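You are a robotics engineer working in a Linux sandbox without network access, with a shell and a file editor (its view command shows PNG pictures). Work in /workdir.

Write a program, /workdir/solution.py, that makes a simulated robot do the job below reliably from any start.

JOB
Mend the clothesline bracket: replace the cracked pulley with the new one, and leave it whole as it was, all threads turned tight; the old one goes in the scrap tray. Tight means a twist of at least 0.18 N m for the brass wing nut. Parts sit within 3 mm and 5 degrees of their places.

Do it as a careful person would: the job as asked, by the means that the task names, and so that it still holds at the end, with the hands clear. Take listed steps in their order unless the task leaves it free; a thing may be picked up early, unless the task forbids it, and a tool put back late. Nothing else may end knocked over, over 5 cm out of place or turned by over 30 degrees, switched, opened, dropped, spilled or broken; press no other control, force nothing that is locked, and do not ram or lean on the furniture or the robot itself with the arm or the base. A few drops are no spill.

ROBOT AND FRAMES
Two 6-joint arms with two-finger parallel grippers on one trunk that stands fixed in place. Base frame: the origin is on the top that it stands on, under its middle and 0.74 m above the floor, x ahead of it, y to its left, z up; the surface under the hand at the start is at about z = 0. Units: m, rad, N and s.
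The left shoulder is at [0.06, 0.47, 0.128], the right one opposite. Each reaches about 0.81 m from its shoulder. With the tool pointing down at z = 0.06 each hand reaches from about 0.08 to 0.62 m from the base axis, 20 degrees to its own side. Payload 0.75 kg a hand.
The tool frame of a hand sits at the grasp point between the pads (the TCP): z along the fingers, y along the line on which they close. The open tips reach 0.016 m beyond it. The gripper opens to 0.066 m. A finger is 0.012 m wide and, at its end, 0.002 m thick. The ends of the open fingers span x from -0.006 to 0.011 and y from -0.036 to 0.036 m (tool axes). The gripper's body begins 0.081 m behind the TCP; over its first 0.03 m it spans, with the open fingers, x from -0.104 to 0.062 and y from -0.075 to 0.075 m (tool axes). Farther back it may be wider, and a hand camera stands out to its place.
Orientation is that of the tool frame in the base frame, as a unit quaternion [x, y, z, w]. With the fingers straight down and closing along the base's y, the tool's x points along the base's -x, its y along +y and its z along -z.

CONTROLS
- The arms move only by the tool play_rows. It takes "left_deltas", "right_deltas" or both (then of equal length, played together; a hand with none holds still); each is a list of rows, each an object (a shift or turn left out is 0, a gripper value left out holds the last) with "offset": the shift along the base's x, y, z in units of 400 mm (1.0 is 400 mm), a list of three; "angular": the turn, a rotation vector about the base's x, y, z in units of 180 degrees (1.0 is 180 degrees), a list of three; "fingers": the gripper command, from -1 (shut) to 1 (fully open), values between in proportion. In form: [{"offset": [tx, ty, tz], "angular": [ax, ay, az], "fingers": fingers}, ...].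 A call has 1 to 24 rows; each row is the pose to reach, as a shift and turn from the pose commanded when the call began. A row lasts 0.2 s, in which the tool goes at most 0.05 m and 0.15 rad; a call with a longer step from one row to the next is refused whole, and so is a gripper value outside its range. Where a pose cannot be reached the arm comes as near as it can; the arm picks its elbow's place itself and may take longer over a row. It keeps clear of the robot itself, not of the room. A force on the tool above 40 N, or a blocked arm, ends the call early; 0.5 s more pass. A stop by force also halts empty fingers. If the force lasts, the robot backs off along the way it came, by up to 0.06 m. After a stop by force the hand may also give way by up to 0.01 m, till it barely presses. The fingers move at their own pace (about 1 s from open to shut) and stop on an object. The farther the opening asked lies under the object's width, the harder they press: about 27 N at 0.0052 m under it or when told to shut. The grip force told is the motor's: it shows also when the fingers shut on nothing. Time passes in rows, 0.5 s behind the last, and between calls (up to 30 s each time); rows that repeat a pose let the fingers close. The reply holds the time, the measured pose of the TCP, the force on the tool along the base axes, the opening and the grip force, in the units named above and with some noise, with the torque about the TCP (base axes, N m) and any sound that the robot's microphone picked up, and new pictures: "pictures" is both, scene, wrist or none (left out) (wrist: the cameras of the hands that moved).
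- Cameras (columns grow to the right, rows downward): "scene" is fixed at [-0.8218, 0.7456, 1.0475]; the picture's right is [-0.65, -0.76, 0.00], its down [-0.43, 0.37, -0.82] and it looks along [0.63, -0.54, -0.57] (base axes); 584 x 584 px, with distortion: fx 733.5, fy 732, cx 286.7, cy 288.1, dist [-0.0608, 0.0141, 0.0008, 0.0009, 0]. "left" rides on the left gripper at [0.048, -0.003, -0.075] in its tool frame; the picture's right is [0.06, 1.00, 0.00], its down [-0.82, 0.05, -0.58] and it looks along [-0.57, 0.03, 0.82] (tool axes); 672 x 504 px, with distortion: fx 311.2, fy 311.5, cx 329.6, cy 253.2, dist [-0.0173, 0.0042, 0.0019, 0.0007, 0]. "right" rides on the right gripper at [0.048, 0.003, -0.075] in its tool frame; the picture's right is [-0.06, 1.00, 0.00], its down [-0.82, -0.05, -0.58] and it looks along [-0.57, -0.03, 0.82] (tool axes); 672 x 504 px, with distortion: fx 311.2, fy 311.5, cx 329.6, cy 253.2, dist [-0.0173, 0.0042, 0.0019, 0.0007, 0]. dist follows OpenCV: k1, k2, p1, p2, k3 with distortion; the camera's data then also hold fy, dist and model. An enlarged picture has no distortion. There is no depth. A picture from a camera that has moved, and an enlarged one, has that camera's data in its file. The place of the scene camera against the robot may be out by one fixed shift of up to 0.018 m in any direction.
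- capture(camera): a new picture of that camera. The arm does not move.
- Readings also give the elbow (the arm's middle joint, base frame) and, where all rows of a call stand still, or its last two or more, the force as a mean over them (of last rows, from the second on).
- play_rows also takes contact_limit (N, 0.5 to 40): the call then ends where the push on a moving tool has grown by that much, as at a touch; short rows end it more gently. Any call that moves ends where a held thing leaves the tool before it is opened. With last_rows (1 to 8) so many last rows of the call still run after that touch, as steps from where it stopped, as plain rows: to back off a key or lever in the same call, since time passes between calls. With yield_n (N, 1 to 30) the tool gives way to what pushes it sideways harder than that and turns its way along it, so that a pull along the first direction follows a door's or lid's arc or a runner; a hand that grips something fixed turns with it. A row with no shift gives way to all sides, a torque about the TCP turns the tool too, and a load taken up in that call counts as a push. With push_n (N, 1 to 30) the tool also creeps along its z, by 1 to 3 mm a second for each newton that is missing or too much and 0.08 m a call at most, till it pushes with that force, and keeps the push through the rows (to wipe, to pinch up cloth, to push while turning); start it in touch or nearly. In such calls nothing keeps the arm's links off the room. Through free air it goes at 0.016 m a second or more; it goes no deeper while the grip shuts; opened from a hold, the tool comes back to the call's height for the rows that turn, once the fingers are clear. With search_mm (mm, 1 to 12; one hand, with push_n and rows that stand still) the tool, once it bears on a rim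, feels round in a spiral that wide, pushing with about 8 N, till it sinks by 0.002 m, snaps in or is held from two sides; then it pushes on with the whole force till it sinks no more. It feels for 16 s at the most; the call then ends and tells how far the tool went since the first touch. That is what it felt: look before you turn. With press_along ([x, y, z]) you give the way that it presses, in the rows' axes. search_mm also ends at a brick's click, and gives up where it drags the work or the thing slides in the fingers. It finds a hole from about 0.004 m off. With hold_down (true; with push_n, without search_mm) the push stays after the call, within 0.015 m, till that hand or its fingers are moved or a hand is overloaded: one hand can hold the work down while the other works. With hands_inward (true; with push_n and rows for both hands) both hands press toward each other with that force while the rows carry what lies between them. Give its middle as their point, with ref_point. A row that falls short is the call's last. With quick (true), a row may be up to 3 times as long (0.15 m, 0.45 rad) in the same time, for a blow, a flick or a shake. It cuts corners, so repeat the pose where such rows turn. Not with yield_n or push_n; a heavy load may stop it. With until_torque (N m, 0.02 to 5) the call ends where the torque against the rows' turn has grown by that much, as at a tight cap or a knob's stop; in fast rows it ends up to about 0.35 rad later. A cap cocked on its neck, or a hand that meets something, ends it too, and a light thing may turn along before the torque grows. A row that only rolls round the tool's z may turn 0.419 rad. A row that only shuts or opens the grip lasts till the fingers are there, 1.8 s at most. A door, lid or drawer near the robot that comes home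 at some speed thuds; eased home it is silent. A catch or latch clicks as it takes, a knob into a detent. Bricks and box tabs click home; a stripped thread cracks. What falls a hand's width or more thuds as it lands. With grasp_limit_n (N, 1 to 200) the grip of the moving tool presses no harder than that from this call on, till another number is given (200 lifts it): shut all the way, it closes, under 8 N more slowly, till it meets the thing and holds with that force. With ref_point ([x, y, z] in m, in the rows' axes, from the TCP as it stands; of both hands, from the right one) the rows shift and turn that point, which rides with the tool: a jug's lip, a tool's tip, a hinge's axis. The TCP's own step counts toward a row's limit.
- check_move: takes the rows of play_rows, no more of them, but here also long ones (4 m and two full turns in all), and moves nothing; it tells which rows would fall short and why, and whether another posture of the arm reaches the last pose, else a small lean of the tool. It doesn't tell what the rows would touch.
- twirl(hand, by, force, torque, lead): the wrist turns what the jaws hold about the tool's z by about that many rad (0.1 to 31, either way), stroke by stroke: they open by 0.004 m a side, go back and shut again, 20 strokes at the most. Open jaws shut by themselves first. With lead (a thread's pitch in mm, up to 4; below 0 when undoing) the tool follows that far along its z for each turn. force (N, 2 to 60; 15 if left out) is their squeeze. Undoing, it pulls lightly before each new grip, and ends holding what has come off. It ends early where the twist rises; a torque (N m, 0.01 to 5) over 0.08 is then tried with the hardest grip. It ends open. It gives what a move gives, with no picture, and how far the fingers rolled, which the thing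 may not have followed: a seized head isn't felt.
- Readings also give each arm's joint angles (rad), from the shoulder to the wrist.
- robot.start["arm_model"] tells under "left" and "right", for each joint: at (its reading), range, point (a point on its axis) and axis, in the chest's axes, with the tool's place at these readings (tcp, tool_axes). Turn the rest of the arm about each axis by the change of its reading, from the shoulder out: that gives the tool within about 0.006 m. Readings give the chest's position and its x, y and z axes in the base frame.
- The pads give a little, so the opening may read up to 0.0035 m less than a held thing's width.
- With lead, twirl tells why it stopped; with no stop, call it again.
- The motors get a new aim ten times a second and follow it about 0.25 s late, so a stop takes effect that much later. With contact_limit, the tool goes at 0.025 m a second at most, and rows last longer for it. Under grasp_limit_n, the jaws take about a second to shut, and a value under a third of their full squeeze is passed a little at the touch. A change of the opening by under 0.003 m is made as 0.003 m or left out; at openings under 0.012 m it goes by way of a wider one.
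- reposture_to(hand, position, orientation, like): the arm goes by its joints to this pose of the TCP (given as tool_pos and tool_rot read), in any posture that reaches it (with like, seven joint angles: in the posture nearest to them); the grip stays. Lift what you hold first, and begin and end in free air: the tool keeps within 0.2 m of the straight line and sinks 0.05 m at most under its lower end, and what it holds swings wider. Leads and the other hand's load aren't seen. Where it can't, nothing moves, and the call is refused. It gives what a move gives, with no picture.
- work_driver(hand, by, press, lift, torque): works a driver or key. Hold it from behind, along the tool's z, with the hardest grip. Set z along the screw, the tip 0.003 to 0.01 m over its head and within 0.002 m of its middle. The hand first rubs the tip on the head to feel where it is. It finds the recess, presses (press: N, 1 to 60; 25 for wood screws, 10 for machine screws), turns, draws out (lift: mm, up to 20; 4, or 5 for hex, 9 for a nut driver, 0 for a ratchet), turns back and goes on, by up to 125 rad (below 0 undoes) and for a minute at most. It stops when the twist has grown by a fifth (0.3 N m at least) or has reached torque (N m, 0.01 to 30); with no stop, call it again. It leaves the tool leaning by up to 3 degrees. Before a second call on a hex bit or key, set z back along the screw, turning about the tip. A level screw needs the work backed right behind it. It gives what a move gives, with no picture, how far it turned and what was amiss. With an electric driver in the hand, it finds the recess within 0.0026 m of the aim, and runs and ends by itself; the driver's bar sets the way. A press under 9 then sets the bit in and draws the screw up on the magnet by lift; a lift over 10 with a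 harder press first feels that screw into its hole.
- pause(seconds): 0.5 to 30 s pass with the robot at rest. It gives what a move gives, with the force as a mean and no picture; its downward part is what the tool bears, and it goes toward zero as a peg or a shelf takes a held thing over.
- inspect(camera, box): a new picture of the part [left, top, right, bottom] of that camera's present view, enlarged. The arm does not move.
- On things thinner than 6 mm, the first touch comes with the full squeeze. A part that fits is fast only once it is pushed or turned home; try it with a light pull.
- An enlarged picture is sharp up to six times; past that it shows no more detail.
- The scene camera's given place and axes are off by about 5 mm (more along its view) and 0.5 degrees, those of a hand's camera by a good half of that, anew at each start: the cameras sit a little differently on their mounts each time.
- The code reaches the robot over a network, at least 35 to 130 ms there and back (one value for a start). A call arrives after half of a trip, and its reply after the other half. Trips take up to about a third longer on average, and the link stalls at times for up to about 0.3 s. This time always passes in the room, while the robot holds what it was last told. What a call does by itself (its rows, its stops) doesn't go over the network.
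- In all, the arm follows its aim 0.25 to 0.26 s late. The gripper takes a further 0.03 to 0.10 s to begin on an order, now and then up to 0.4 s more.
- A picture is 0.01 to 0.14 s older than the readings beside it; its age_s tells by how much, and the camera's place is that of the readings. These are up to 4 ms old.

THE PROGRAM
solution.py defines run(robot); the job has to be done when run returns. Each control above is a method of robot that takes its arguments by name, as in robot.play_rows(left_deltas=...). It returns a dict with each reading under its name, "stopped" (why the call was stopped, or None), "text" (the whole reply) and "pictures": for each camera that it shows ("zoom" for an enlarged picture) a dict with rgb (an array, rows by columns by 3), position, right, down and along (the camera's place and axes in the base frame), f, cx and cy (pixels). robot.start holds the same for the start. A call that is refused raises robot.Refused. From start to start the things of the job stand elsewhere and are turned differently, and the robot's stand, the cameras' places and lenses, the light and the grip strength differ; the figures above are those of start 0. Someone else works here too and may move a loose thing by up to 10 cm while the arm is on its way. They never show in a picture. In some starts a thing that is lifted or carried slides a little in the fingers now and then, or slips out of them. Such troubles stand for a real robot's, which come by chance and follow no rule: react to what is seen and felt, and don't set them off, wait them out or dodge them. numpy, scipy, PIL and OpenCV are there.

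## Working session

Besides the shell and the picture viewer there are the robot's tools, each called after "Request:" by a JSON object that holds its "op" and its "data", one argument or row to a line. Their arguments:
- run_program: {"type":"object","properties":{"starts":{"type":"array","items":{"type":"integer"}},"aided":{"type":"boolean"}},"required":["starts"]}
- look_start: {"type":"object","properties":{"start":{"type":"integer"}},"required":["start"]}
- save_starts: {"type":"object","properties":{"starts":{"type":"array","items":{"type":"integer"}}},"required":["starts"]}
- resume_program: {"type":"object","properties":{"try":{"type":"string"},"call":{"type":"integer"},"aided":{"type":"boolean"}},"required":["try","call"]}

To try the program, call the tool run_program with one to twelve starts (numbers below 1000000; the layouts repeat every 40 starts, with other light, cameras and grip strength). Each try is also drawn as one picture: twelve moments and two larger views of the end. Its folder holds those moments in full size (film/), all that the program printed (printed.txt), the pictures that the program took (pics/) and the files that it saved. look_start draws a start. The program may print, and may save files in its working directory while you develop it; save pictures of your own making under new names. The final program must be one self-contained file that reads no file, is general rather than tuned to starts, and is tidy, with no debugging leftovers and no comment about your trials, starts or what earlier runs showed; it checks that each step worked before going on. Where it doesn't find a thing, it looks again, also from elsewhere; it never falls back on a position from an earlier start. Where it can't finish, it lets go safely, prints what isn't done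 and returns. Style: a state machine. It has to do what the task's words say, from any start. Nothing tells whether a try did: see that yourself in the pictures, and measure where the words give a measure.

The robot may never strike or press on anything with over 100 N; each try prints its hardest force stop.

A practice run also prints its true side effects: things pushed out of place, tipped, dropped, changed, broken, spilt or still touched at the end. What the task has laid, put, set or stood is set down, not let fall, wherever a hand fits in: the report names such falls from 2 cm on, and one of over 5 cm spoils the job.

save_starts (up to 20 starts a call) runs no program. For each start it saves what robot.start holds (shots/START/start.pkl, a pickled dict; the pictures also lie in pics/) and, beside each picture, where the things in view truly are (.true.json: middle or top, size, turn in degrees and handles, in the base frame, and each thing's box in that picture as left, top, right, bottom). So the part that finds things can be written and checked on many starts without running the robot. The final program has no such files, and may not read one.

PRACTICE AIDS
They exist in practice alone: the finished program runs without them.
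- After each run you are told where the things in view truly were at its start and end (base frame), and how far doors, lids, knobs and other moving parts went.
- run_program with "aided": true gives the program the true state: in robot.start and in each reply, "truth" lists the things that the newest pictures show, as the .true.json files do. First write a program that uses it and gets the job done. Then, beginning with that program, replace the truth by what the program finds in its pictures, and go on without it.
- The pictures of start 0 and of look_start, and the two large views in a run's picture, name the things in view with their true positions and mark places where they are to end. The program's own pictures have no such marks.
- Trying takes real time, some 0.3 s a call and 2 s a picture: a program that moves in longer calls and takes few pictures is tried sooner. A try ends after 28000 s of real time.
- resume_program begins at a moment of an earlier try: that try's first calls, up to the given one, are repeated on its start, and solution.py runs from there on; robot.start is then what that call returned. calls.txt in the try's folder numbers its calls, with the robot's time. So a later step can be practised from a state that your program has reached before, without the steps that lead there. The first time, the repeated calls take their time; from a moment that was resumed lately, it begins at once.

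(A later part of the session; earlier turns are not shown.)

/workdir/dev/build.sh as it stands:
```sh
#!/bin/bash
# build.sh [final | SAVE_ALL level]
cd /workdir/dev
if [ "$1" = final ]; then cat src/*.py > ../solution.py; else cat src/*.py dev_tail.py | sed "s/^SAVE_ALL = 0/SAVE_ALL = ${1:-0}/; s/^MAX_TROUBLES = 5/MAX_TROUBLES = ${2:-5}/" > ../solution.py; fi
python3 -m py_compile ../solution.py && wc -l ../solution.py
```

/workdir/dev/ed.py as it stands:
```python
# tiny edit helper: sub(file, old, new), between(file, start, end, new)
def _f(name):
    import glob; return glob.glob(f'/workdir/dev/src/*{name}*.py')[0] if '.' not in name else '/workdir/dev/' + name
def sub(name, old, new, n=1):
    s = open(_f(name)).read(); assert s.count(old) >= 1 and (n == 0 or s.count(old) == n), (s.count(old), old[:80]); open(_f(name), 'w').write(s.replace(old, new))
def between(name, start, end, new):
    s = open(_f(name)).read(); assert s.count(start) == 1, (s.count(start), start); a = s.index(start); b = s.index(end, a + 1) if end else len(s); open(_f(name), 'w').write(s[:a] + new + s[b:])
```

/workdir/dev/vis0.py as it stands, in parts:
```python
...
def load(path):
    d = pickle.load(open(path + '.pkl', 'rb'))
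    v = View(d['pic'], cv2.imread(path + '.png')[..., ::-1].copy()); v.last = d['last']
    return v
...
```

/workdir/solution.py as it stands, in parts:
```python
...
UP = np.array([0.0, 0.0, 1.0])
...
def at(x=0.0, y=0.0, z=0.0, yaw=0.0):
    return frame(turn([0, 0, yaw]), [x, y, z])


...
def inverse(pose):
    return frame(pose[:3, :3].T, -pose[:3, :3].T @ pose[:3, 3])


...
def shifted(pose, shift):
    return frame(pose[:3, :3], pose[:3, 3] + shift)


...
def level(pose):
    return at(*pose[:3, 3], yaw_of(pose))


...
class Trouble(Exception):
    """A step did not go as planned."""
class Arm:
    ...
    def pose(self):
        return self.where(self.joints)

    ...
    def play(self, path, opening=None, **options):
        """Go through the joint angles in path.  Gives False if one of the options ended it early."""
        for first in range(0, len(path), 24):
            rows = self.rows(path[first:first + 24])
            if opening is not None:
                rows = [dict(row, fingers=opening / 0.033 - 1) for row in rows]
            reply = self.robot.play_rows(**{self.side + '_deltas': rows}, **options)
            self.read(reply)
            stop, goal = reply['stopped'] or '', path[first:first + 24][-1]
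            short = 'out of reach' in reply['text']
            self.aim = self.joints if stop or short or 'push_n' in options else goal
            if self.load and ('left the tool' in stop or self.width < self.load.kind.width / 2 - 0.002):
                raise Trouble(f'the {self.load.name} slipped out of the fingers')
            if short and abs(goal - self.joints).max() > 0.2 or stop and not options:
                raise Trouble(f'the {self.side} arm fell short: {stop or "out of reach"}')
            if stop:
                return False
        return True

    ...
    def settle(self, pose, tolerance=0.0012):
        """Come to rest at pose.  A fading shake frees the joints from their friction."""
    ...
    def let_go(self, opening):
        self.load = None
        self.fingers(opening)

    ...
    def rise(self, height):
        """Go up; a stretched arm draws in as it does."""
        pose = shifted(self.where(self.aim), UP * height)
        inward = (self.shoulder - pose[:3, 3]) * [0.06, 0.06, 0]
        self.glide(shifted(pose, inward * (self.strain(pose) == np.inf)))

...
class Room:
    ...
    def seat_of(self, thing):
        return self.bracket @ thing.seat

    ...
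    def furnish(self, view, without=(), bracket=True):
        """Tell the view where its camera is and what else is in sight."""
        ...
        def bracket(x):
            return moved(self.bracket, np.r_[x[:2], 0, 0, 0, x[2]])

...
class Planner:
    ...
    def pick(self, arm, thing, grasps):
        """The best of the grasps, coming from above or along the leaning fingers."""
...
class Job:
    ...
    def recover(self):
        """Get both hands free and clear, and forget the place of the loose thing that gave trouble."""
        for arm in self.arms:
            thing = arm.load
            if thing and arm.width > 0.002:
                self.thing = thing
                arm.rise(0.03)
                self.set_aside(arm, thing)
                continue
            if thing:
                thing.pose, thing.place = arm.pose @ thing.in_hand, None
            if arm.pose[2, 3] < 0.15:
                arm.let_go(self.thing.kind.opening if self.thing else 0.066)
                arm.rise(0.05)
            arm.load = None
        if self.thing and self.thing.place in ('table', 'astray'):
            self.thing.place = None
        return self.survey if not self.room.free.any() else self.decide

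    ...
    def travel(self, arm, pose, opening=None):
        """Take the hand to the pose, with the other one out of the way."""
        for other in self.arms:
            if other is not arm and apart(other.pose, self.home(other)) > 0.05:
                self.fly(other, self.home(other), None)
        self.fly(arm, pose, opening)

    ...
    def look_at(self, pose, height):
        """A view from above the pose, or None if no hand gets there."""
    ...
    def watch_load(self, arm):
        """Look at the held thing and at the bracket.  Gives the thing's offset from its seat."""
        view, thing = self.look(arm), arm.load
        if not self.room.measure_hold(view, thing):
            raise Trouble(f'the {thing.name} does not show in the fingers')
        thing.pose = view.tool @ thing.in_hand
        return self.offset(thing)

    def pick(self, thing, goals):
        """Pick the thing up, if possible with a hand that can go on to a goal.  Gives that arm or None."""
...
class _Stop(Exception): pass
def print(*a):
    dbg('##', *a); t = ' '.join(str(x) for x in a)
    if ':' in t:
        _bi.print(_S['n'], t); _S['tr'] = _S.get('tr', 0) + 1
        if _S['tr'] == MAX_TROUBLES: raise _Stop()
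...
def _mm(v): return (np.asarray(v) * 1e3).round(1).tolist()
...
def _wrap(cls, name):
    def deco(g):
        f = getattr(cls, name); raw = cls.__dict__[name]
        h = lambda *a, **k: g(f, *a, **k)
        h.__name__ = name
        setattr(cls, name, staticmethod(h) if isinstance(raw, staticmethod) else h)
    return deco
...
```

Request:
{"op": "run_program", "data": {
  "starts": [41,42,45,46,47,48,49,50,51,150,145,153],
  "aided": true
}}

```text
start 41: the program ran to its end; ended at 1813 s after 909 calls; force stops 0; side effects: none; picture: runs/027_start41/film.png
truly, at the start (base frame, m): pulley middle [0.195, -0.015, 0.068], turned -90.0 degrees; pulley middle [0.233, -0.379, 0.009], turned 146.0 degrees; pulley middle [0.195, -0.195, 0.068], turned -90.0 degrees; keeper bar middle [0.195, -0.105, 0.083], turned -90.0 degrees; brass wing nut middle [0.195, -0.015, 0.099], turned -90.0 degrees; brass wing nut middle [0.195, -0.195, 0.099], turned -90.0 degrees; cracked pulley middle [0.195, -0.105, 0.068], turned -90.0 degrees; scrap tray top [0.23, 0.195, 0.004], turned -86.0 degrees; leaflet middle [0.453, -0.192, 0.133], turned -96.0 degrees; scrap tray middle [0.23, 0.195, 0.014], turned -86.0 degrees
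truly, at the end (base frame, m): pulley middle [0.195, -0.015, 0.068], turned -90.0 degrees; pulley middle [0.195, -0.105, 0.068], turned -134.0 degrees; pulley middle [0.195, -0.195, 0.068], turned -90.0 degrees; keeper bar middle [0.196, -0.106, 0.083], turned -90.0 degrees; brass wing nut middle [0.195, -0.015, 0.099], turned -143.0 degrees; brass wing nut middle [0.195, -0.195, 0.099], turned 50.0 degrees; cracked pulley middle [0.23, 0.199, 0.013], turned 21.0 degrees; scrap tray top [0.23, 0.195, 0.004], turned -86.0 degrees; scrap tray middle [0.23, 0.195, 0.014], turned -86.0 degrees; leaflet middle [0.453, -0.192, 0.133], turned -96.0 degrees
367 scrap: the cracked pulley slipped out of the fingers
909 Done: the bracket is mended.
calls 909 time 1812.6

start 42: the program ran to its end; ended at 1968 s after 948 calls; force stops 0; side effects: none; picture: runs/027_start42/film.png
truly, at the start (base frame, m): pulley middle [0.195, -0.015, 0.068], turned -90.0 degrees; pulley middle [0.179, -0.377, 0.009], turned 133.0 degrees; pulley middle [0.195, -0.195, 0.068], turned -90.0 degrees; keeper bar middle [0.195, -0.105, 0.083], turned -90.0 degrees; brass wing nut middle [0.195, -0.015, 0.099], turned -90.0 degrees; brass wing nut middle [0.195, -0.195, 0.099], turned -90.0 degrees; cracked pulley middle [0.195, -0.105, 0.068], turned -90.0 degrees; scrap tray top [0.23, 0.195, 0.004], turned -86.0 degrees; leaflet middle [0.419, -0.163, 0.133], turned -83.0 degrees; scrap tray middle [0.23, 0.195, 0.014], turned -86.0 degrees
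truly, at the end (base frame, m): pulley middle [0.195, -0.015, 0.068], turned -90.0 degrees; pulley middle [0.195, -0.105, 0.068], turned 18.0 degrees; pulley middle [0.195, -0.195, 0.068], turned -90.0 degrees; keeper bar middle [0.196, -0.106, 0.083], turned -90.0 degrees; brass wing nut middle [0.195, -0.015, 0.099], turned -125.0 degrees; brass wing nut middle [0.195, -0.195, 0.099], turned 51.0 degrees; cracked pulley middle [0.23, 0.197, 0.013], turned 177.0 degrees; scrap tray top [0.23, 0.195, 0.004], turned -86.0 degrees; scrap tray middle [0.23, 0.195, 0.014], turned -86.0 degrees; leaflet middle [0.419, -0.163, 0.133], turned -83.0 degrees
948 Done: the bracket is mended.
calls 948 time 1967.3

start 45: the program ran to its end; ended at 1867 s after 885 calls; force stops 0; side effects: none; picture: runs/027_start45/film.png
truly, at the start (base frame, m): pulley middle [0.195, -0.015, 0.068], turned -90.0 degrees; pulley middle [0.312, -0.244, 0.009], turned 135.0 degrees; pulley middle [0.195, -0.195, 0.068], turned -90.0 degrees; keeper bar middle [0.195, -0.105, 0.083], turned -90.0 degrees; brass wing nut middle [0.195, -0.015, 0.099], turned -90.0 degrees; brass wing nut middle [0.195, -0.195, 0.099], turned -90.0 degrees; cracked pulley middle [0.195, -0.105, 0.068], turned -90.0 degrees; scrap tray top [0.23, 0.195, 0.004], turned -86.0 degrees; leaflet middle [0.487, 0.026, 0.133], turned -85.0 degrees; scrap tray middle [0.23, 0.195, 0.014], turned -86.0 degrees
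truly, at the end (base frame, m): pulley middle [0.195, -0.015, 0.068], turned -90.0 degrees; pulley middle [0.195, -0.105, 0.068], turned -134.0 degrees; pulley middle [0.195, -0.195, 0.068], turned -90.0 degrees; keeper bar middle [0.195, -0.106, 0.083], turned -90.0 degrees; brass wing nut middle [0.195, -0.015, 0.099], turned -130.0 degrees; brass wing nut middle [0.195, -0.195, 0.099], turned 53.0 degrees; cracked pulley middle [0.233, 0.197, 0.013], turned -171.0 degrees; scrap tray top [0.23, 0.195, 0.004], turned -86.0 degrees; scrap tray middle [0.23, 0.195, 0.014], turned -86.0 degrees
885 Done: the bracket is mended.
calls 885 time 1866.5

start 46: the program ran to its end; ended at 349 s after 168 calls; force stops 0; side effects: tendedero nut is still touched; picture: runs/027_start46/film.png
truly, at the start (base frame, m): pulley middle [0.195, -0.015, 0.068], turned -90.0 degrees; pulley middle [0.128, -0.328, 0.009], turned 130.0 degrees; pulley middle [0.195, -0.195, 0.068], turned -90.0 degrees; keeper bar middle [0.195, -0.105, 0.083], turned -90.0 degrees; brass wing nut middle [0.195, -0.015, 0.099], turned -90.0 degrees; brass wing nut middle [0.195, -0.195, 0.099], turned -90.0 degrees; cracked pulley middle [0.195, -0.105, 0.068], turned -90.0 degrees; scrap tray top [0.23, 0.195, 0.004], turned -86.0 degrees; scrap tray middle [0.23, 0.195, 0.014], turned -86.0 degrees; leaflet middle [0.563, -0.062, 0.133], turned -97.0 degrees
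truly, at the end (base frame, m): pulley middle [0.195, -0.015, 0.068], turned -90.0 degrees; pulley middle [0.128, -0.328, 0.009], turned 130.0 degrees; pulley middle [0.195, -0.195, 0.068], turned -90.0 degrees; keeper bar middle [0.195, -0.105, 0.083], turned -90.0 degrees; brass wing nut middle [0.195, -0.015, 0.099], turned -90.0 degrees; brass wing nut middle [0.313, -0.192, 0.151], turned 90.0 degrees; cracked pulley middle [0.195, -0.105, 0.068], turned -90.0 degrees; scrap tray top [0.23, 0.195, 0.004], turned -86.0 degrees; leaflet middle [0.563, -0.062, 0.133], turned -97.0 degrees; scrap tray middle [0.23, 0.195, 0.014], turned -86.0 degrees
163 unscrew: the wing nut slipped out of the fingers
164 recover: the wing nut slipped out of the fingers
165 recover: the wing nut slipped out of the fingers
166 recover: the wing nut slipped out of the fingers
167 recover: the wing nut slipped out of the fingers
168 recover: the wing nut slipped out of the fingers
calls 168 time 348.9

start 47: the program ran to its end; ended at 2017 s after 953 calls; force stops 0; side effects: none; picture: runs/027_start47/film.png
truly, at the start (base frame, m): pulley middle [0.195, -0.015, 0.068], turned -90.0 degrees; pulley middle [0.171, -0.364, 0.009], turned 41.0 degrees; pulley middle [0.195, -0.195, 0.068], turned -90.0 degrees; keeper bar middle [0.195, -0.105, 0.083], turned -90.0 degrees; brass wing nut middle [0.195, -0.015, 0.099], turned -90.0 degrees; brass wing nut middle [0.195, -0.195, 0.099], turned -90.0 degrees; cracked pulley middle [0.195, -0.105, 0.068], turned -90.0 degrees; scrap tray top [0.23, 0.195, 0.004], turned -86.0 degrees; leaflet middle [0.52, -0.047, 0.133], turned -106.0 degrees; scrap tray middle [0.23, 0.195, 0.014], turned -86.0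 degrees
truly, at the end (base frame, m): pulley middle [0.195, -0.015, 0.068], turned -90.0 degrees; pulley middle [0.195, -0.105, 0.068], turned 79.0 degrees; pulley middle [0.195, -0.195, 0.068], turned -90.0 degrees; keeper bar middle [0.195, -0.106, 0.083], turned -90.0 degrees; brass wing nut middle [0.195, -0.015, 0.099], turned -133.0 degrees; brass wing nut middle [0.195, -0.195, 0.099], turned 52.0 degrees; cracked pulley middle [0.229, 0.195, 0.013], turned -177.0 degrees; scrap tray top [0.23, 0.196, 0.004], turned -86.0 degrees; scrap tray middle [0.23, 0.196, 0.014], turned -86.0 degrees
953 Done: the bracket is mended.
calls 953 time 2016.3

start 48: the program ran to its end; ended at 1910 s after 912 calls; force stops 0; side effects: none; picture: runs/027_start48/film.png
truly, at the start (base frame, m): pulley middle [0.195, -0.015, 0.068], turned -90.0 degrees; pulley middle [0.068, -0.257, 0.009], turned 135.0 degrees; pulley middle [0.195, -0.195, 0.068], turned -90.0 degrees; keeper bar middle [0.195, -0.105, 0.083], turned -90.0 degrees; brass wing nut middle [0.195, -0.015, 0.099], turned -90.0 degrees; brass wing nut middle [0.195, -0.195, 0.099], turned -90.0 degrees; cracked pulley middle [0.195, -0.105, 0.068], turned -90.0 degrees; scrap tray top [0.23, 0.195, 0.004], turned -86.0 degrees; leaflet middle [0.432, -0.155, 0.133], turned -69.0 degrees; scrap tray middle [0.23, 0.195, 0.014], turned -86.0 degrees
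truly, at the end (base frame, m): pulley middle [0.195, -0.015, 0.068], turned -90.0 degrees; pulley middle [0.195, -0.105, 0.068], turned 46.0 degrees; pulley middle [0.195, -0.195, 0.068], turned -90.0 degrees; keeper bar middle [0.194, -0.106, 0.083], turned -90.0 degrees; brass wing nut middle [0.195, -0.015, 0.099], turned -142.0 degrees; brass wing nut middle [0.195, -0.195, 0.099], turned 50.0 degrees; cracked pulley middle [0.236, 0.189, 0.013], turned -41.0 degrees; scrap tray top [0.23, 0.195, 0.004], turned -86.0 degrees; scrap tray middle [0.23, 0.195, 0.014], turned -86.0 degrees; leaflet middle [0.432, -0.155, 0.133], turned -69.0 degrees
461 mount: no hand can get at the keeper bar
912 Done: the bracket is mended.
calls 912 time 1909.9

start 49: the program ran to its end; ended at 1761 s after 872 calls; force stops 0; side effects: none; picture: runs/027_start49/film.png
truly, at the start (base frame, m): pulley middle [0.195, -0.015, 0.068], turned -90.0 degrees; pulley middle [0.099, -0.153, 0.009], turned 137.0 degrees; pulley middle [0.195, -0.195, 0.068], turned -90.0 degrees; keeper bar middle [0.195, -0.105, 0.083], turned -90.0 degrees; brass wing nut middle [0.195, -0.015, 0.099], turned -90.0 degrees; brass wing nut middle [0.195, -0.195, 0.099], turned -90.0 degrees; cracked pulley middle [0.195, -0.105, 0.068], turned -90.0 degrees; scrap tray top [0.23, 0.195, 0.004], turned -86.0 degrees; leaflet middle [0.49, -0.16, 0.133], turned -71.0 degrees; scrap tray middle [0.23, 0.195, 0.014], turned -86.0 degrees
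truly, at the end (base frame, m): pulley middle [0.195, -0.015, 0.068], turned -90.0 degrees; pulley middle [0.195, -0.105, 0.068], turned 49.0 degrees; pulley middle [0.195, -0.195, 0.068], turned -90.0 degrees; keeper bar middle [0.195, -0.106, 0.083], turned -90.0 degrees; brass wing nut middle [0.195, -0.015, 0.099], turned 54.0 degrees; brass wing nut middle [0.195, -0.195, 0.099], turned 49.0 degrees; cracked pulley middle [0.228, 0.199, 0.013], turned -176.0 degrees; scrap tray top [0.23, 0.195, 0.004], turned -86.0 degrees; scrap tray middle [0.23, 0.195, 0.014], turned -86.0 degrees; leaflet middle [0.49, -0.16, 0.133], turned -71.0 degrees
400 mount: the new pulley is not where it was
872 Done: the bracket is mended.
calls 872 time 1760.8

start 50: the program ran to its end; ended at 1818 s after 854 calls; force stops 0; side effects: none; picture: runs/027_start50/film.png
truly, at the start (base frame, m): pulley middle [0.195, -0.015, 0.068], turned -90.0 degrees; pulley middle [0.272, -0.18, 0.009], turned -10.0 degrees; pulley middle [0.195, -0.195, 0.068], turned -90.0 degrees; keeper bar middle [0.195, -0.105, 0.083], turned -90.0 degrees; brass wing nut middle [0.195, -0.015, 0.099], turned -90.0 degrees; brass wing nut middle [0.195, -0.195, 0.099], turned -90.0 degrees; cracked pulley middle [0.195, -0.105, 0.068], turned -90.0 degrees; scrap tray top [0.23, 0.195, 0.004], turned -86.0 degrees; leaflet middle [0.463, -0.092, 0.133], turned -82.0 degrees; scrap tray middle [0.23, 0.195, 0.014], turned -86.0 degrees
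truly, at the end (base frame, m): pulley middle [0.195, -0.015, 0.068], turned -90.0 degrees; pulley middle [0.195, -0.105, 0.068], turned 49.0 degrees; pulley middle [0.195, -0.195, 0.068], turned -90.0 degrees; keeper bar middle [0.195, -0.106, 0.083], turned -90.0 degrees; brass wing nut middle [0.195, -0.015, 0.099], turned -143.0 degrees; brass wing nut middle [0.195, -0.195, 0.099], turned 48.0 degrees; cracked pulley middle [0.23, 0.2, 0.013], turned -175.0 degrees; scrap tray top [0.23, 0.195, 0.004], turned -86.0 degrees; scrap tray middle [0.23, 0.195, 0.014], turned -86.0 degrees; leaflet middle [0.463, -0.092, 0.133], turned -82.0 degrees
854 Done: the bracket is mended.
calls 854 time 1817.0

start 51: the program ran to its end; ended at 1736 s after 836 calls; force stops 0; side effects: none; picture: runs/027_start51/film.png
truly, at the start (base frame, m): pulley middle [0.195, -0.015, 0.068], turned -90.0 degrees; pulley middle [0.153, -0.347, 0.009], turned -72.0 degrees; pulley middle [0.195, -0.195, 0.068], turned -90.0 degrees; keeper bar middle [0.195, -0.105, 0.083], turned -90.0 degrees; brass wing nut middle [0.195, -0.015, 0.099], turned -90.0 degrees; brass wing nut middle [0.195, -0.195, 0.099], turned -90.0 degrees; cracked pulley middle [0.195, -0.105, 0.068], turned -90.0 degrees; scrap tray top [0.23, 0.195, 0.004], turned -86.0 degrees; leaflet middle [0.44, -0.229, 0.133], turned -81.0 degrees; scrap tray middle [0.23, 0.195, 0.014], turned -86.0 degrees
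truly, at the end (base frame, m): pulley middle [0.195, -0.015, 0.068], turned -90.0 degrees; pulley middle [0.195, -0.106, 0.068], turned -38.0 degrees; pulley middle [0.195, -0.195, 0.068], turned -90.0 degrees; keeper bar middle [0.195, -0.104, 0.083], turned -90.0 degrees; brass wing nut middle [0.195, -0.015, 0.099], turned -128.0 degrees; brass wing nut middle [0.195, -0.195, 0.099], turned 40.0 degrees; cracked pulley middle [0.233, 0.198, 0.013], turned -175.0 degrees; scrap tray top [0.23, 0.195, 0.004], turned -86.0 degrees; leaflet middle [0.44, -0.229, 0.133], turned -81.0 degrees; scrap tray middle [0.23, 0.195, 0.014], turned -86.0 degrees
836 Done: the bracket is mended.
calls 836 time 1735.4

start 150: the program ran to its end; ended at 2069 s after 990 calls; force stops 0; side effects: none; picture: runs/027_start150/film.png
truly, at the start (base frame, m): pulley middle [0.295, 0.085, 0.068], turned -90.0 degrees; pulley middle [0.265, -0.268, 0.009], turned 25.0 degrees; pulley middle [0.295, -0.095, 0.068], turned -90.0 degrees; keeper bar middle [0.295, -0.005, 0.083], turned -90.0 degrees; brass wing nut middle [0.295, 0.085, 0.099], turned -90.0 degrees; brass wing nut middle [0.295, -0.095, 0.099], turned -90.0 degrees; cracked pulley middle [0.295, -0.005, 0.068], turned -90.0 degrees; leaflet middle [0.544, -0.02, 0.133], turned -94.0 degrees; scrap tray middle [0.324, 0.043, 0.014], turned 128.0 degrees
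truly, at the end (base frame, m): pulley middle [0.295, 0.085, 0.068], turned -80.0 degrees; pulley middle [0.295, -0.005, 0.068], turned -69.0 degrees; pulley middle [0.295, -0.095, 0.068], turned -90.0 degrees; keeper bar middle [0.295, -0.005, 0.083], turned -90.0 degrees; brass wing nut middle [0.295, 0.085, 0.099], turned 39.0 degrees; brass wing nut middle [0.295, -0.095, 0.099], turned 48.0 degrees; cracked pulley middle [0.347, 0.038, 0.013], turned -8.0 degrees; scrap tray top [0.339, 0.042, 0.004], turned 128.0 degrees
990 Done: the bracket is mended.
calls 990 time 2069.3

start 145: the program ran to its end; ended at 1852 s after 914 calls; force stops 0; side effects: none; picture: runs/027_start145/film.png
truly, at the start (base frame, m): pulley middle [0.145, -0.065, 0.068], turned -90.0 degrees; pulley middle [-0.08, -0.122, 0.009], turned 19.0 degrees; pulley middle [0.145, -0.245, 0.068], turned -90.0 degrees; keeper bar middle [0.145, -0.155, 0.083], turned -90.0 degrees; brass wing nut middle [0.145, -0.065, 0.099], turned -90.0 degrees; brass wing nut middle [0.145, -0.245, 0.099], turned -90.0 degrees; cracked pulley middle [0.145, -0.155, 0.068], turned -90.0 degrees; scrap tray top [0.18, 0.145, 0.004], turned -86.0 degrees; leaflet middle [0.454, -0.245, 0.133], turned -103.0 degrees
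truly, at the end (base frame, m): pulley middle [0.145, -0.065, 0.068], turned -90.0 degrees; pulley middle [0.145, -0.155, 0.068], turned -16.0 degrees; pulley middle [0.145, -0.245, 0.068], turned -90.0 degrees; keeper bar middle [0.146, -0.156, 0.083], turned -90.0 degrees; brass wing nut middle [0.145, -0.065, 0.099], turned 53.0 degrees; brass wing nut middle [0.145, -0.245, 0.099], turned 55.0 degrees; cracked pulley middle [0.179, 0.148, 0.013], turned -177.0 degrees; scrap tray top [0.179, 0.149, 0.004], turned -86.0 degrees; leaflet middle [0.454, -0.245, 0.133], turned -103.0 degrees; scrap tray middle [0.179, 0.149, 0.014], turned -86.0 degrees
307 unscrew: the wing nut slipped out of the fingers
914 Done: the bracket is mended.
calls 914 time 1851.3

start 153: the program ran to its end; ended at 2235 s after 999 calls; force stops 0; side effects: none; picture: runs/027_start153/film.png
truly, at the start (base frame, m): pulley middle [0.295, -0.015, 0.068], turned -90.0 degrees; pulley middle [0.214, -0.373, 0.009], turned 157.0 degrees; pulley middle [0.295, -0.195, 0.068], turned -90.0 degrees; keeper bar middle [0.295, -0.105, 0.083], turned -90.0 degrees; brass wing nut middle [0.295, -0.015, 0.099], turned -90.0 degrees; brass wing nut middle [0.295, -0.195, 0.099], turned -90.0 degrees; cracked pulley middle [0.295, -0.105, 0.068], turned -90.0 degrees; scrap tray top [0.33, 0.195, 0.004], turned -86.0 degrees; scrap tray middle [0.33, 0.195, 0.014], turned -86.0 degrees; leaflet middle [0.628, -0.004, 0.133], turned -81.0 degrees
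truly, at the end (base frame, m): pulley middle [0.295, -0.015, 0.068], turned -90.0 degrees; pulley middle [0.295, -0.105, 0.068], turned 44.0 degrees; pulley middle [0.295, -0.195, 0.068], turned -90.0 degrees; keeper bar middle [0.295, -0.104, 0.083], turned -90.0 degrees; brass wing nut middle [0.295, -0.015, 0.099], turned -142.0 degrees; brass wing nut middle [0.295, -0.195, 0.099], turned 36.0 degrees; cracked pulley middle [0.331, 0.201, 0.013], turned 8.0 degrees; scrap tray top [0.33, 0.2, 0.004], turned -86.0 degrees; scrap tray middle [0.33, 0.2, 0.014], turned -86.0 degrees
999 Done: the bracket is mended.
calls 999 time 2234.1
```

```bash
cd /workdir/runs; python3 ../dev/scan.py 027 | cut -c1-330; W(){ awk -v a=$2 -v b=$3 '$1>=a && $1<=b' 027_start$1/dbg.txt | grep -v ' align ' | grep -v check: | cut -c1-235; echo; }; W 46 152 165; W 41 358 380; W 145 296 318
```

```text
027_start145 slide@167 wing n [0.2, 0.3, 1.6] t13; FAIL@313 follow wing
027_start150 slide@351 keeper [0.1, 0.1, 3.5] t0; moved@394 scrap t [15.0, -1.0, 0.0]; bump@491 mount new pull [-0.7, -0.7, -4.2]
027_start153 bump@270 unscrew wing n [0.5, 1.2, 5.3]; bump@294 unscrew wing n [-0.6, 0.8, 4.3]; slide@521 keeper [0.0, 0.0, 2.2] t0; slide@589 wing n [1.0, 0.1, 0.4] t7; bump@817 tighten wing n [1.2, -0.5, 3.9]
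027_start41 slide@420 cracke [-1.7, -0.1, 4.5] t-4
027_start42 
027_start45 bump@705 tighten wing n [-1.3, 1.1, -4.5]
027_start46 
027_start47 bump@319 unscrew wing n [0.1, 1.4, 3.8]
027_start48 FAIL@460 follow keeper; moved@460 keeper  [-57.0, -8.0, 0.0]; ERR@460 keeper [9.0, 102.0, 0.0]
027_start49 FAIL@400 follow new; moved@400 new pul [-97.0, -13.0, 0.0]; FAIL@406 follow new; FAIL@410 follow new
027_start50 
027_start51 
 152  325.9    shift [0.0, 0.0, 4.0] -> [-1.3, -4.4, 2.4] F [-1.6, -0.1, -2.7] w 0.0133 True
 153  326.7    shift [0.0, 0.0, 4.0] -> [0.1, -0.3, 2.6] F [-0.4, 0.5, -3.9] w 0.0133 True
 154  328.6    play right 5 {'contact_limit': 22} [199.0, -195.4, 152.8] F [-0.6, 0.0, -2.5] Tz -0.1 w 0.0133 
 154  328.6    shift [0.0, 0.0, 30.0] -> [0.7, 0.8, 29.5] F [-0.6, 0.0, -2.5] w 0.0133 True
 155  328.6   hold wing nut True ['0.93/109'] [4.3, -0.1, 19.8] y1 t0.1 w 0.0133 at [196.2, -195.9, 135.4] y-90 t2.8 TRUE [195.0, -200.0, 145.0] y89 t3 err [1.4, 4.6, 0.9]
 156  328.6  plan put right 0.38 [318.2, -186.6, 19.8] y-89 t0.1 [0. 0. 1.] 0.1s
 157  328.6   route right [[199, -191, 160], [318, -187, 150], [318, -187, 70]] 0.6s
 160  332.6   hold wing nut True ['0.94/110'] [4.5, -0.1, 19.4] y1 t0.2 w 0.0133 at [318.9, -190.5, 54.0] y-89 t1.6 TRUE [314.0, -193.0, 64.0] y90 t1 err [4.9, 2.8, 0.5]
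 162  340.4    settle 2 [318.2, -186.5, 53.4] y-89 t0.2 [0.7, 1.2, -0.9] F [1.8, 2.8, -1.1]
 163  342.8    play right 16 {} [315.1, -188.1, 25.8] F [0.8, 0.4, 0.1] Tz 0.04 w 0.0022 ['stopped in row 7 (right hand): the held thing left the tool; the commanded pose is now the measured one']
 163  342.8 ## unscrew: the wing nut slipped out of the fingers
 164  344.0 ## recover: the wing nut slipped out of the fingers
 165  345.2 ## recover: the wing nut slipped out of the fingers

 358  716.3   follow cracked pulley True ['0.99/87', '0.99/87'] [198.1, -101.6, 56.4] y92 t0.1 d [-0.0, -0.2, -2.6] tool [-27.9, 8.3, 83.9] TRUE [195.0, -105.0, 68.0] y-90 t0 err [3.1, 3.4, -2.6]
 361  728.0    settle 3 [194.8, -94.3, 98.7] y-66 t29.9 [-1.4, 1.0, -2.5] F [-0.6, -0.6, -1.8]
 362  728.0   follow cracked pulley True ['0.97/121', '0.97/121'] [198.5, -101.9, 55.8] y91 t0.1 d [-0.1, -0.8, -0.7] tool [-10.5, 0.2, 40.2] TRUE [195.0, -105.0, 68.0] y-90 t0 err [3.5, 3.1, -3.2]
 364  735.9    settle 2 [195.3, -94.5, 72.0] y-67 t30.0 [0.1, 0.4, 0.2] F [-0.2, -0.9, -0.4]
 365  735.9   follow cracked pulley True ['0.98/142', '0.98/142'] [198.3, -101.9, 56.1] y90 t0.2 d [0.0, -0.3, 0.4] tool [-0.4, 2.1, 19.4] TRUE [195.0, -105.0, 68.0] y-90 t0 err [3.2, 3.1, -2.9]
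 367  742.2    play left 9 {'contact_limit': 22} [192.4, -94.3, 112.9] F [0.0, 0.0, -0.4] Tz -0.01 w 0.0 ['stopped in row 9 (left hand): the held thing left the tool; the commanded pose is now the measured one']
 367  742.2 ## scrap: the cracked pulley slipped out of the fingers
 369  745.6    rise in tool axes [17.9, 0.0, -31.5] F [-0.2, 0.2, -3.4]
 369  745.6 ## find cracked pulley
 371  745.6   route left [[193, -94, 162], [250, 400, 300], [250, 400, 300]] 0.8s
 374  756.2   route right [[250, -401, 300], [197, -103, 200], [197, -103, 200]] 0.5s
 376  759.6   follow cracked pulley True ['0.95/97', '0.94/92'] [198.4, -101.1, 59.9] y102 t0.9 d [1.6, 1.7, -36.1] tool [-0.1, 6.1, 142.1] TRUE [195.0, -105.0, 68.0] y-90 t0 err [3.3, 3.9, 0.9]
 376  759.6 ## scrap cracked pulley

 297  653.2    twist 3.22 Tz -0.11 F [-1.4, 0.1, 0.1] w 0.0125 j7 -0.33
 298  654.1    shift [0.0, 0.0, 7.0] -> [-0.5, -0.1, 2.3] F [-0.5, 0.1, -3.5] w 0.0125 True
 299  654.9    shift [0.0, 0.0, 4.0] -> [0.2, -2.8, 1.6] F [-0.5, -2.4, -2.7] w 0.0125 True
 300  655.8    shift [0.0, 0.0, 4.0] -> [0.0, -0.8, 2.4] F [-0.8, -0.5, -2.9] w 0.0125 True
 301  656.6    shift [0.0, 0.0, 4.0] -> [0.3, 0.1, 2.7] F [-0.7, 0.5, -3.3] w 0.0131 True
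 302  658.5    play right 5 {'contact_limit': 22} [142.5, -65.4, 157.6] F [0.4, 0.8, -4.4] Tz 0.04 w 0.0125 
 302  658.5    shift [0.0, 0.0, 30.0] -> [0.4, 1.0, 28.6] F [0.4, 0.8, -4.4] w 0.0125 True
 303  658.5   hold wing nut True ['0.84/95'] [0.9, -0.1, 19.2] y22 t0.6 w 0.0125 at [151.7, -69.4, 136.7] y-105 t3.1 TRUE [146.0, -67.0, 147.0] y75 t4 err [5.7, -1.8, 0.2]
 304  658.5  plan put right 0.43 [270.6, -105.0, 19.2] y-69 t0.6 [0. 0. 1.] 0.2s
 305  658.5   route right [[152, -64, 163], [271, -105, 120], [271, -105, 69]] 0.6s
 307  663.2    play right 2 {} [260.7, -102.7, 77.2] F [-0.6, 1.0, 2.5] Tz 0.06 w 0.0 ['stopped in row 2 (right hand): the held thing left the tool; the commanded pose is now the measured one']
 307  663.2 ## unscrew: the wing nut slipped out of the fingers
 309  666.5    rise in tool axes [2.3, 0.8, -41.2] F [-0.4, 0.7, -2.9]
 309  666.5 ## find wing nut
 311  666.5   route right [[268, -106, 125], [268, -107, 200], [268, -107, 200]] 0.6s
 313  671.8   follow wing nut False ['0.47/27', '0.43/25', '0.43/25', '0.43/25', '0.41/24'] [268.1, -107.1, 55.8] y-90 t1.5 d [0.0, 0.0, 0.0] tool [-0.5, 7.0, 136.9] TRUE [264.0, -107.0, 11.0] y89 t0 err [4.1, 0.2, 55.3]
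 313  671.8   search wing nut True ['0.94/47', '0.94/47', '0.94/47', '0.56/20', '0.50/18', '0.57/20', '0.46/16', '0.17/7'] [271.6, -110.2, 0.0] y-92 t0.0 TRUE [264.0, -107.0, 11.0] y89 t0 err [7.6, -3.2, -0.5]
 313  671.8 ## lay_aside keeper bar
 315  671.8  plan transfer right 3.03 [151.1, -154.1, 96.0] y-90 t0.0 [0. 0. 1.] 0.1s
 316  671.8   route right [[268, -107, 200], [151, -154, 171], [151, -154, 171]] 0.6s
 318  681.1   follow keeper bar True ['0.87/149'] [151.0, -156.3, 78.2] y90 t0.2 d [-0.0, -0.3, 0.2] tool [3.1, 5.7, 93.4] TRUE [145.0, -155.0, 83.0] y-90 t0 err [6.0, -1.3, 0.2]
```

```bash
cd /workdir/runs; W(){ awk -v a=$2 -v b=$3 '$1>=a && $1<=b' 027_start$1/dbg.txt | grep -v ' align ' | grep -v check: | cut -c1-225; echo; }; W 48 457 470 | grep -v plan; W 49 398 418 | grep -v 'plan\|route'; W 153 266 276 ; W 45 700 709; ls 027_start48/v046*
```

```text
 457  967.3   follow keeper bar True ['1.00/176', '1.00/176', '0.68/150', '0.82/150', '0.79/149'] [308.0, -399.8, 3.1] y90 t0.3 d [6.4, 2.0, 1.9] tool [0.9, 7.7, 97.0] TRUE [300.0, -401.0, 5.0] y-90 t0 err [8.0, 1.2, 3.1]
 459  976.0    settle 2 [308.0, -402.2, 39.1] y90 t0.3 [-0.1, -0.8, 0.1] F [1.4, 0.1, -1.4]
 460  976.0   follow keeper bar False ['0.00/0', '0.04/5'] [308.0, -399.8, 3.1] y90 t0.3 d [0.0, 0.0, 0.0] tool [4.5, 0.9, 36.3] TRUE [243.0, -409.0, 5.0] y-90 t0 err [65.0, 9.2, 3.1]
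 460  976.0   search keeper bar True ['0.70/76', '0.55/60', '0.69/75', '0.69/78'] [252.1, -306.9, 0.0] y89 t0.0 TRUE [243.0, -409.0, 5.0] y-90 t0 err [9.1, 102.1, 0.0]
 461  981.1    shift [0.0, 0.0, 50.0] -> [-2.6, -0.3, 45.9] F [-0.5, 0.0, -4.0] w 0.0502 True
 461  981.1 ## mount keeper bar
 461  981.1 ## mount: no hand can get at the keeper bar
 463  983.8    rise in tool axes [0.4, -0.3, -49.3] F [-0.1, -1.2, -4.4]
 463  983.8 ## find keeper bar
 465  983.8   route right [[308, -403, 139], [252, -307, 200], [252, -307, 200]] 0.8s
 467  988.6   follow keeper bar True ['0.44/85', '1.00/186', '1.00/186', '1.00/186', '1.00/186'] [245.4, -405.3, 2.7] y90 t0.3 d [-6.7, -98.4, 2.7] tool [-0.0, -91.2, 193.7] TRUE [243.0, -409.0, 5.0] y-90 t0 err [2.4, 3.7, 2.
 467  988.6 ## mount keeper bar

 399  780.3    settle 2 [103.1, -144.4, 43.7] y-172 t0.6 [-0.3, -0.6, 0.1] F [0.5, 1.2, -0.6]
 400  780.3   follow new pulley False ['0.00/0'] [101.0, -144.8, -1.3] y8 t0.6 d [0.0, 0.0, 0.0] tool [2.8, 1.7, 45.4] TRUE [2.0, -166.0, 9.0] y138 t0 err [98.9, 21.2, -1.3]
 400  780.3   search new pulley False [] [101.0, -144.8, -1.3] y8 t0.6 TRUE [2.0, -166.0, 9.0] y138 t0 err [98.9, 21.2, -1.3]
 400  780.3 ## mount: the new pulley is not where it was
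 402  783.8    rise in tool axes [-0.3, -2.4, -45.4] F [0.4, 1.1, -3.5]
 402  783.8 ## find new pulley
 406  786.0   follow new pulley False ['0.00/0'] [101.0, -144.8, -1.3] y8 t0.6 d [0.0, 0.0, 0.0] tool [0.2, -3.2, 197.7] TRUE [2.0, -166.0, 9.0] y138 t0 err [98.9, 21.2, -1.3]
 406  786.0   search new pulley False ['0.30/9'] [101.0, -144.8, -1.3] y8 t0.6 TRUE [2.0, -166.0, 9.0] y138 t0 err [98.9, 21.2, -1.3]
 410  788.4   follow new pulley False ['0.00/0'] [101.0, -144.8, -1.3] y8 t0.6 d [0.0, 0.0, 0.0] tool [-28.2, 30.0, 200.3] TRUE [2.0, -166.0, 9.0] y138 t0 err [98.9, 21.2, -1.3]
 410  788.4   search new pulley True ['1.00/61', '0.10/9'] [2.4, -158.5, 0.0] y-1 t0.0 TRUE [2.0, -166.0, 9.0] y138 t0 err [0.4, 7.5, 0.0]
 410  788.4 ## mount new pulley

 266  613.9    settle 3 [300.4, -11.1, 112.2] y86 t0.0 [-1.0, 1.2, -1.6] F [2.0, 4.8, -0.4]
 267  613.9   follow wing nut True ['0.95/121', '0.95/121'] [300.6, -8.8, 92.5] y-113 t1.0 d [-0.0, -0.0, 0.4] tool [-0.4, 2.2, 18.0] TRUE [295.0, -15.0, 102.0] y66 t0 err [5.6, 6.0, 1.0]
 270  625.3    settle 3 [300.4, -11.1, 112.5] y86 t0.0 [0.5, 1.2, 5.3] F [-0.6, -1.4, -0.6]
 271  625.3   follow wing nut True ['0.96/115', '0.96/115'] [300.6, -8.8, 92.7] y-113 t1.0 d [0.0, 0.0, 0.1] tool [-0.4, 0.9, 25.3] TRUE [295.0, -15.0, 102.0] y66 t0 err [5.6, 6.0, 1.1]
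 273  633.0    settle 2 [300.4, -11.1, 112.7] y86 t0.0 [0.2, 0.2, -0.6] F [0.6, 1.2, -0.6]
 274  633.0   follow wing nut True ['0.96/120', '0.96/120'] [300.6, -8.8, 92.6] y-113 t1.0 d [0.1, 0.0, -0.1] tool [0.6, 1.3, 19.4] TRUE [295.0, -15.0, 102.0] y66 t0 err [5.7, 6.0, 1.1]
 276  641.1    twist 3.22 Tz -0.09 F [-0.9, -0.3, -0.2] w 0.0126 j7 -0.46

 701 1462.0   follow wing nut True ['0.94/77', '0.94/77'] [190.9, -7.2, 92.7] y89 t1.0 d [0.3, 0.1, -1.6] tool [10.0, 1.0, 90.4] TRUE [195.0, -15.0, 105.0] y-91 t0 err [-4.0, 7.7, -1.8]
 705 1475.4    settle 3 [190.9, -4.9, 138.7] y-91 t0.0 [-1.3, 1.1, -4.5] F [0.6, 5.3, -1.2]
 706 1475.4   follow wing nut True ['0.94/99', '0.95/100'] [190.4, -7.9, 95.2] y89 t0.6 d [-0.4, -0.7, 2.5] tool [2.3, -0.8, 39.3] TRUE [195.0, -15.0, 105.0] y-91 t0 err [-4.5, 7.1, 0.7]
 709 1486.7    settle 3 [190.5, -5.6, 115.2] y-91 t0.0 [-0.7, 0.3, 0.2] F [0.3, 1.3, -0.5]

027_start48/v0460_follow_FAIL.jpg
027_start48/v0460_follow_FAIL.pkl
027_start48/v0460_search.jpg
027_start48/v0460_search.pkl
027_start48/v0467_follow.jpg
027_start48/v0467_follow.pkl
```

```bash
cd /workdir/dev; python3 - <<'E'
from ed import *
sub('arm', """            reply = self.robot.play_rows(**{self.side + '_deltas': rows}, **options)
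""", """            width, reply = self.width, self.robot.play_rows(**{self.side + '_deltas': rows}, **options)
""")
sub('arm', "self.width < self.load.kind.width / 2 - 0.002):\n                raise Trouble(f'the {self.load.name} slipped out of the fingers')", "self.width < width - 0.004):\n                raise Trouble(f'the {self.load.name} slipped in the fingers')")
sub('job', "arm.width > 0.002:", "arm.width > 0.001:")
E
cat > dev_drop.py <<'E'

# ---- dev: collect pictures of fallen things
_R = np.random.default_rng()
def _truth_of(th, near, seen):
    key = {'wing nut': 'brass wing nut', 'new pulley': 'pulley'}.get(th.name, th.name)
    T = [t for t in _S['truth'] or [] if t['name'] == key and 'centre' in t and all(np.linalg.norm(np.subtract(t['centre'], s)) > 0.006 for s in seen)]
    return min(T, key=lambda t: np.linalg.norm(t['centre'] - near)) if T else None
_SEEN = []
def _drop(job, arm, th, length):
    room = job.room
    off = np.r_[_R.normal(0, 0.003, 2), length + _R.uniform(0.005, 0.03)]
    arm.settle(shifted(level(arm.pose @ th.in_hand), room.seat_of(th)[:3, 3] + off - (arm.pose @ th.in_hand)[:3, 3]) @ inverse(th.in_hand), 0.003)
    off = job.watch_load(arm)
    near = th.pose[:3, 3].copy(); last = th.pose.copy()
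    arm.let_go(0.066); th.place = None; arm.rise(0.04)
    seen = _SEEN + [np.array(t['centre']) for t in _S['truth'] if t['name'] == 'pulley' and abs(t['centre'][2] - 0.068) < 0.002 and np.linalg.norm(t['centre'][:2] - room.bracket[:2, 3]) > 0.05]
    if th is room.nuts[0]: seen = seen + [np.array(t['centre']) for t in _S['truth'] if t['name'] == 'brass wing nut' and np.linalg.norm(t['centre'][:2] - near[:2]) > 0.1]
    t = None
    for k in range(3):
        if k and t is None: break
        v = job.look_at(last if not k else at(*t['centre'][:2]), 0.2 if not k else max(t['centre'][2] + 0.085, 0.12) + 0.03 * (k == 1))
        if v is None: continue
        t = _truth_of(th, near, seen) or t
        room.furnish(v, [th])
        _pk.dump(dict(pic=v.pic, gains=v.arm.gains, pose=v.pose, tool=v.tool, below=[([tuple(p) for p in b], w) for b, w in v.below], above=[([tuple(p) for p in b], w) for b, w in v.above], body=[tuple(p) for p in th.kind.body], where=last, held=False, truth=t, name=th.name, bracket=room.bracket), open('d%04d_%s_%d.pkl' % (_S['n'], th.name.split()[0], k), 'wb'))
    _bi.print('DROP', th.name, _mm(off), '->', t and (_mm(np.array(t['centre']) - room.bracket[:3, 3]), t['yaw'], t['tilt']))
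    if t: _SEEN.append(np.array(t['centre']))
    th.place = 'tray' if th is room.old else 'table'; th.pose = at(-0.3, 0.69)
    if th is not room.nuts[0] and th is not room.nuts[1] and (not t or t['centre'][2] > 0.04) or th is room.new: raise _Stop()
@_wrap(Job, 'set_aside')
def _(f, s, arm, th, arms=None):
    if th in s.room.nuts: return _drop(s, arm, th, 0.0145)
    if th is s.room.bar and _R.random() < 0.4: return _drop(s, arm, th, 0.0245)
    return f(s, arm, th, arms)
@_wrap(Job, 'scrap')
def _(f, s):
    arm = s.pick(s.room.old, [])
    if arm: _drop(s, arm, s.room.old, 0.027)
    return s.decide
@_wrap(Job, 'thread')
def _(f, s, arm, th, pose, length, rest):
    s.travel(arm, shifted(pose, UP * (length + 0.03))); s.watch_load(arm); _drop(s, arm, th, length)
E
./build.sh 0 4; cat dev_drop.py >> ../solution.py; python3 -m py_compile ../solution.py
```

```text
1655 ../solution.py
```

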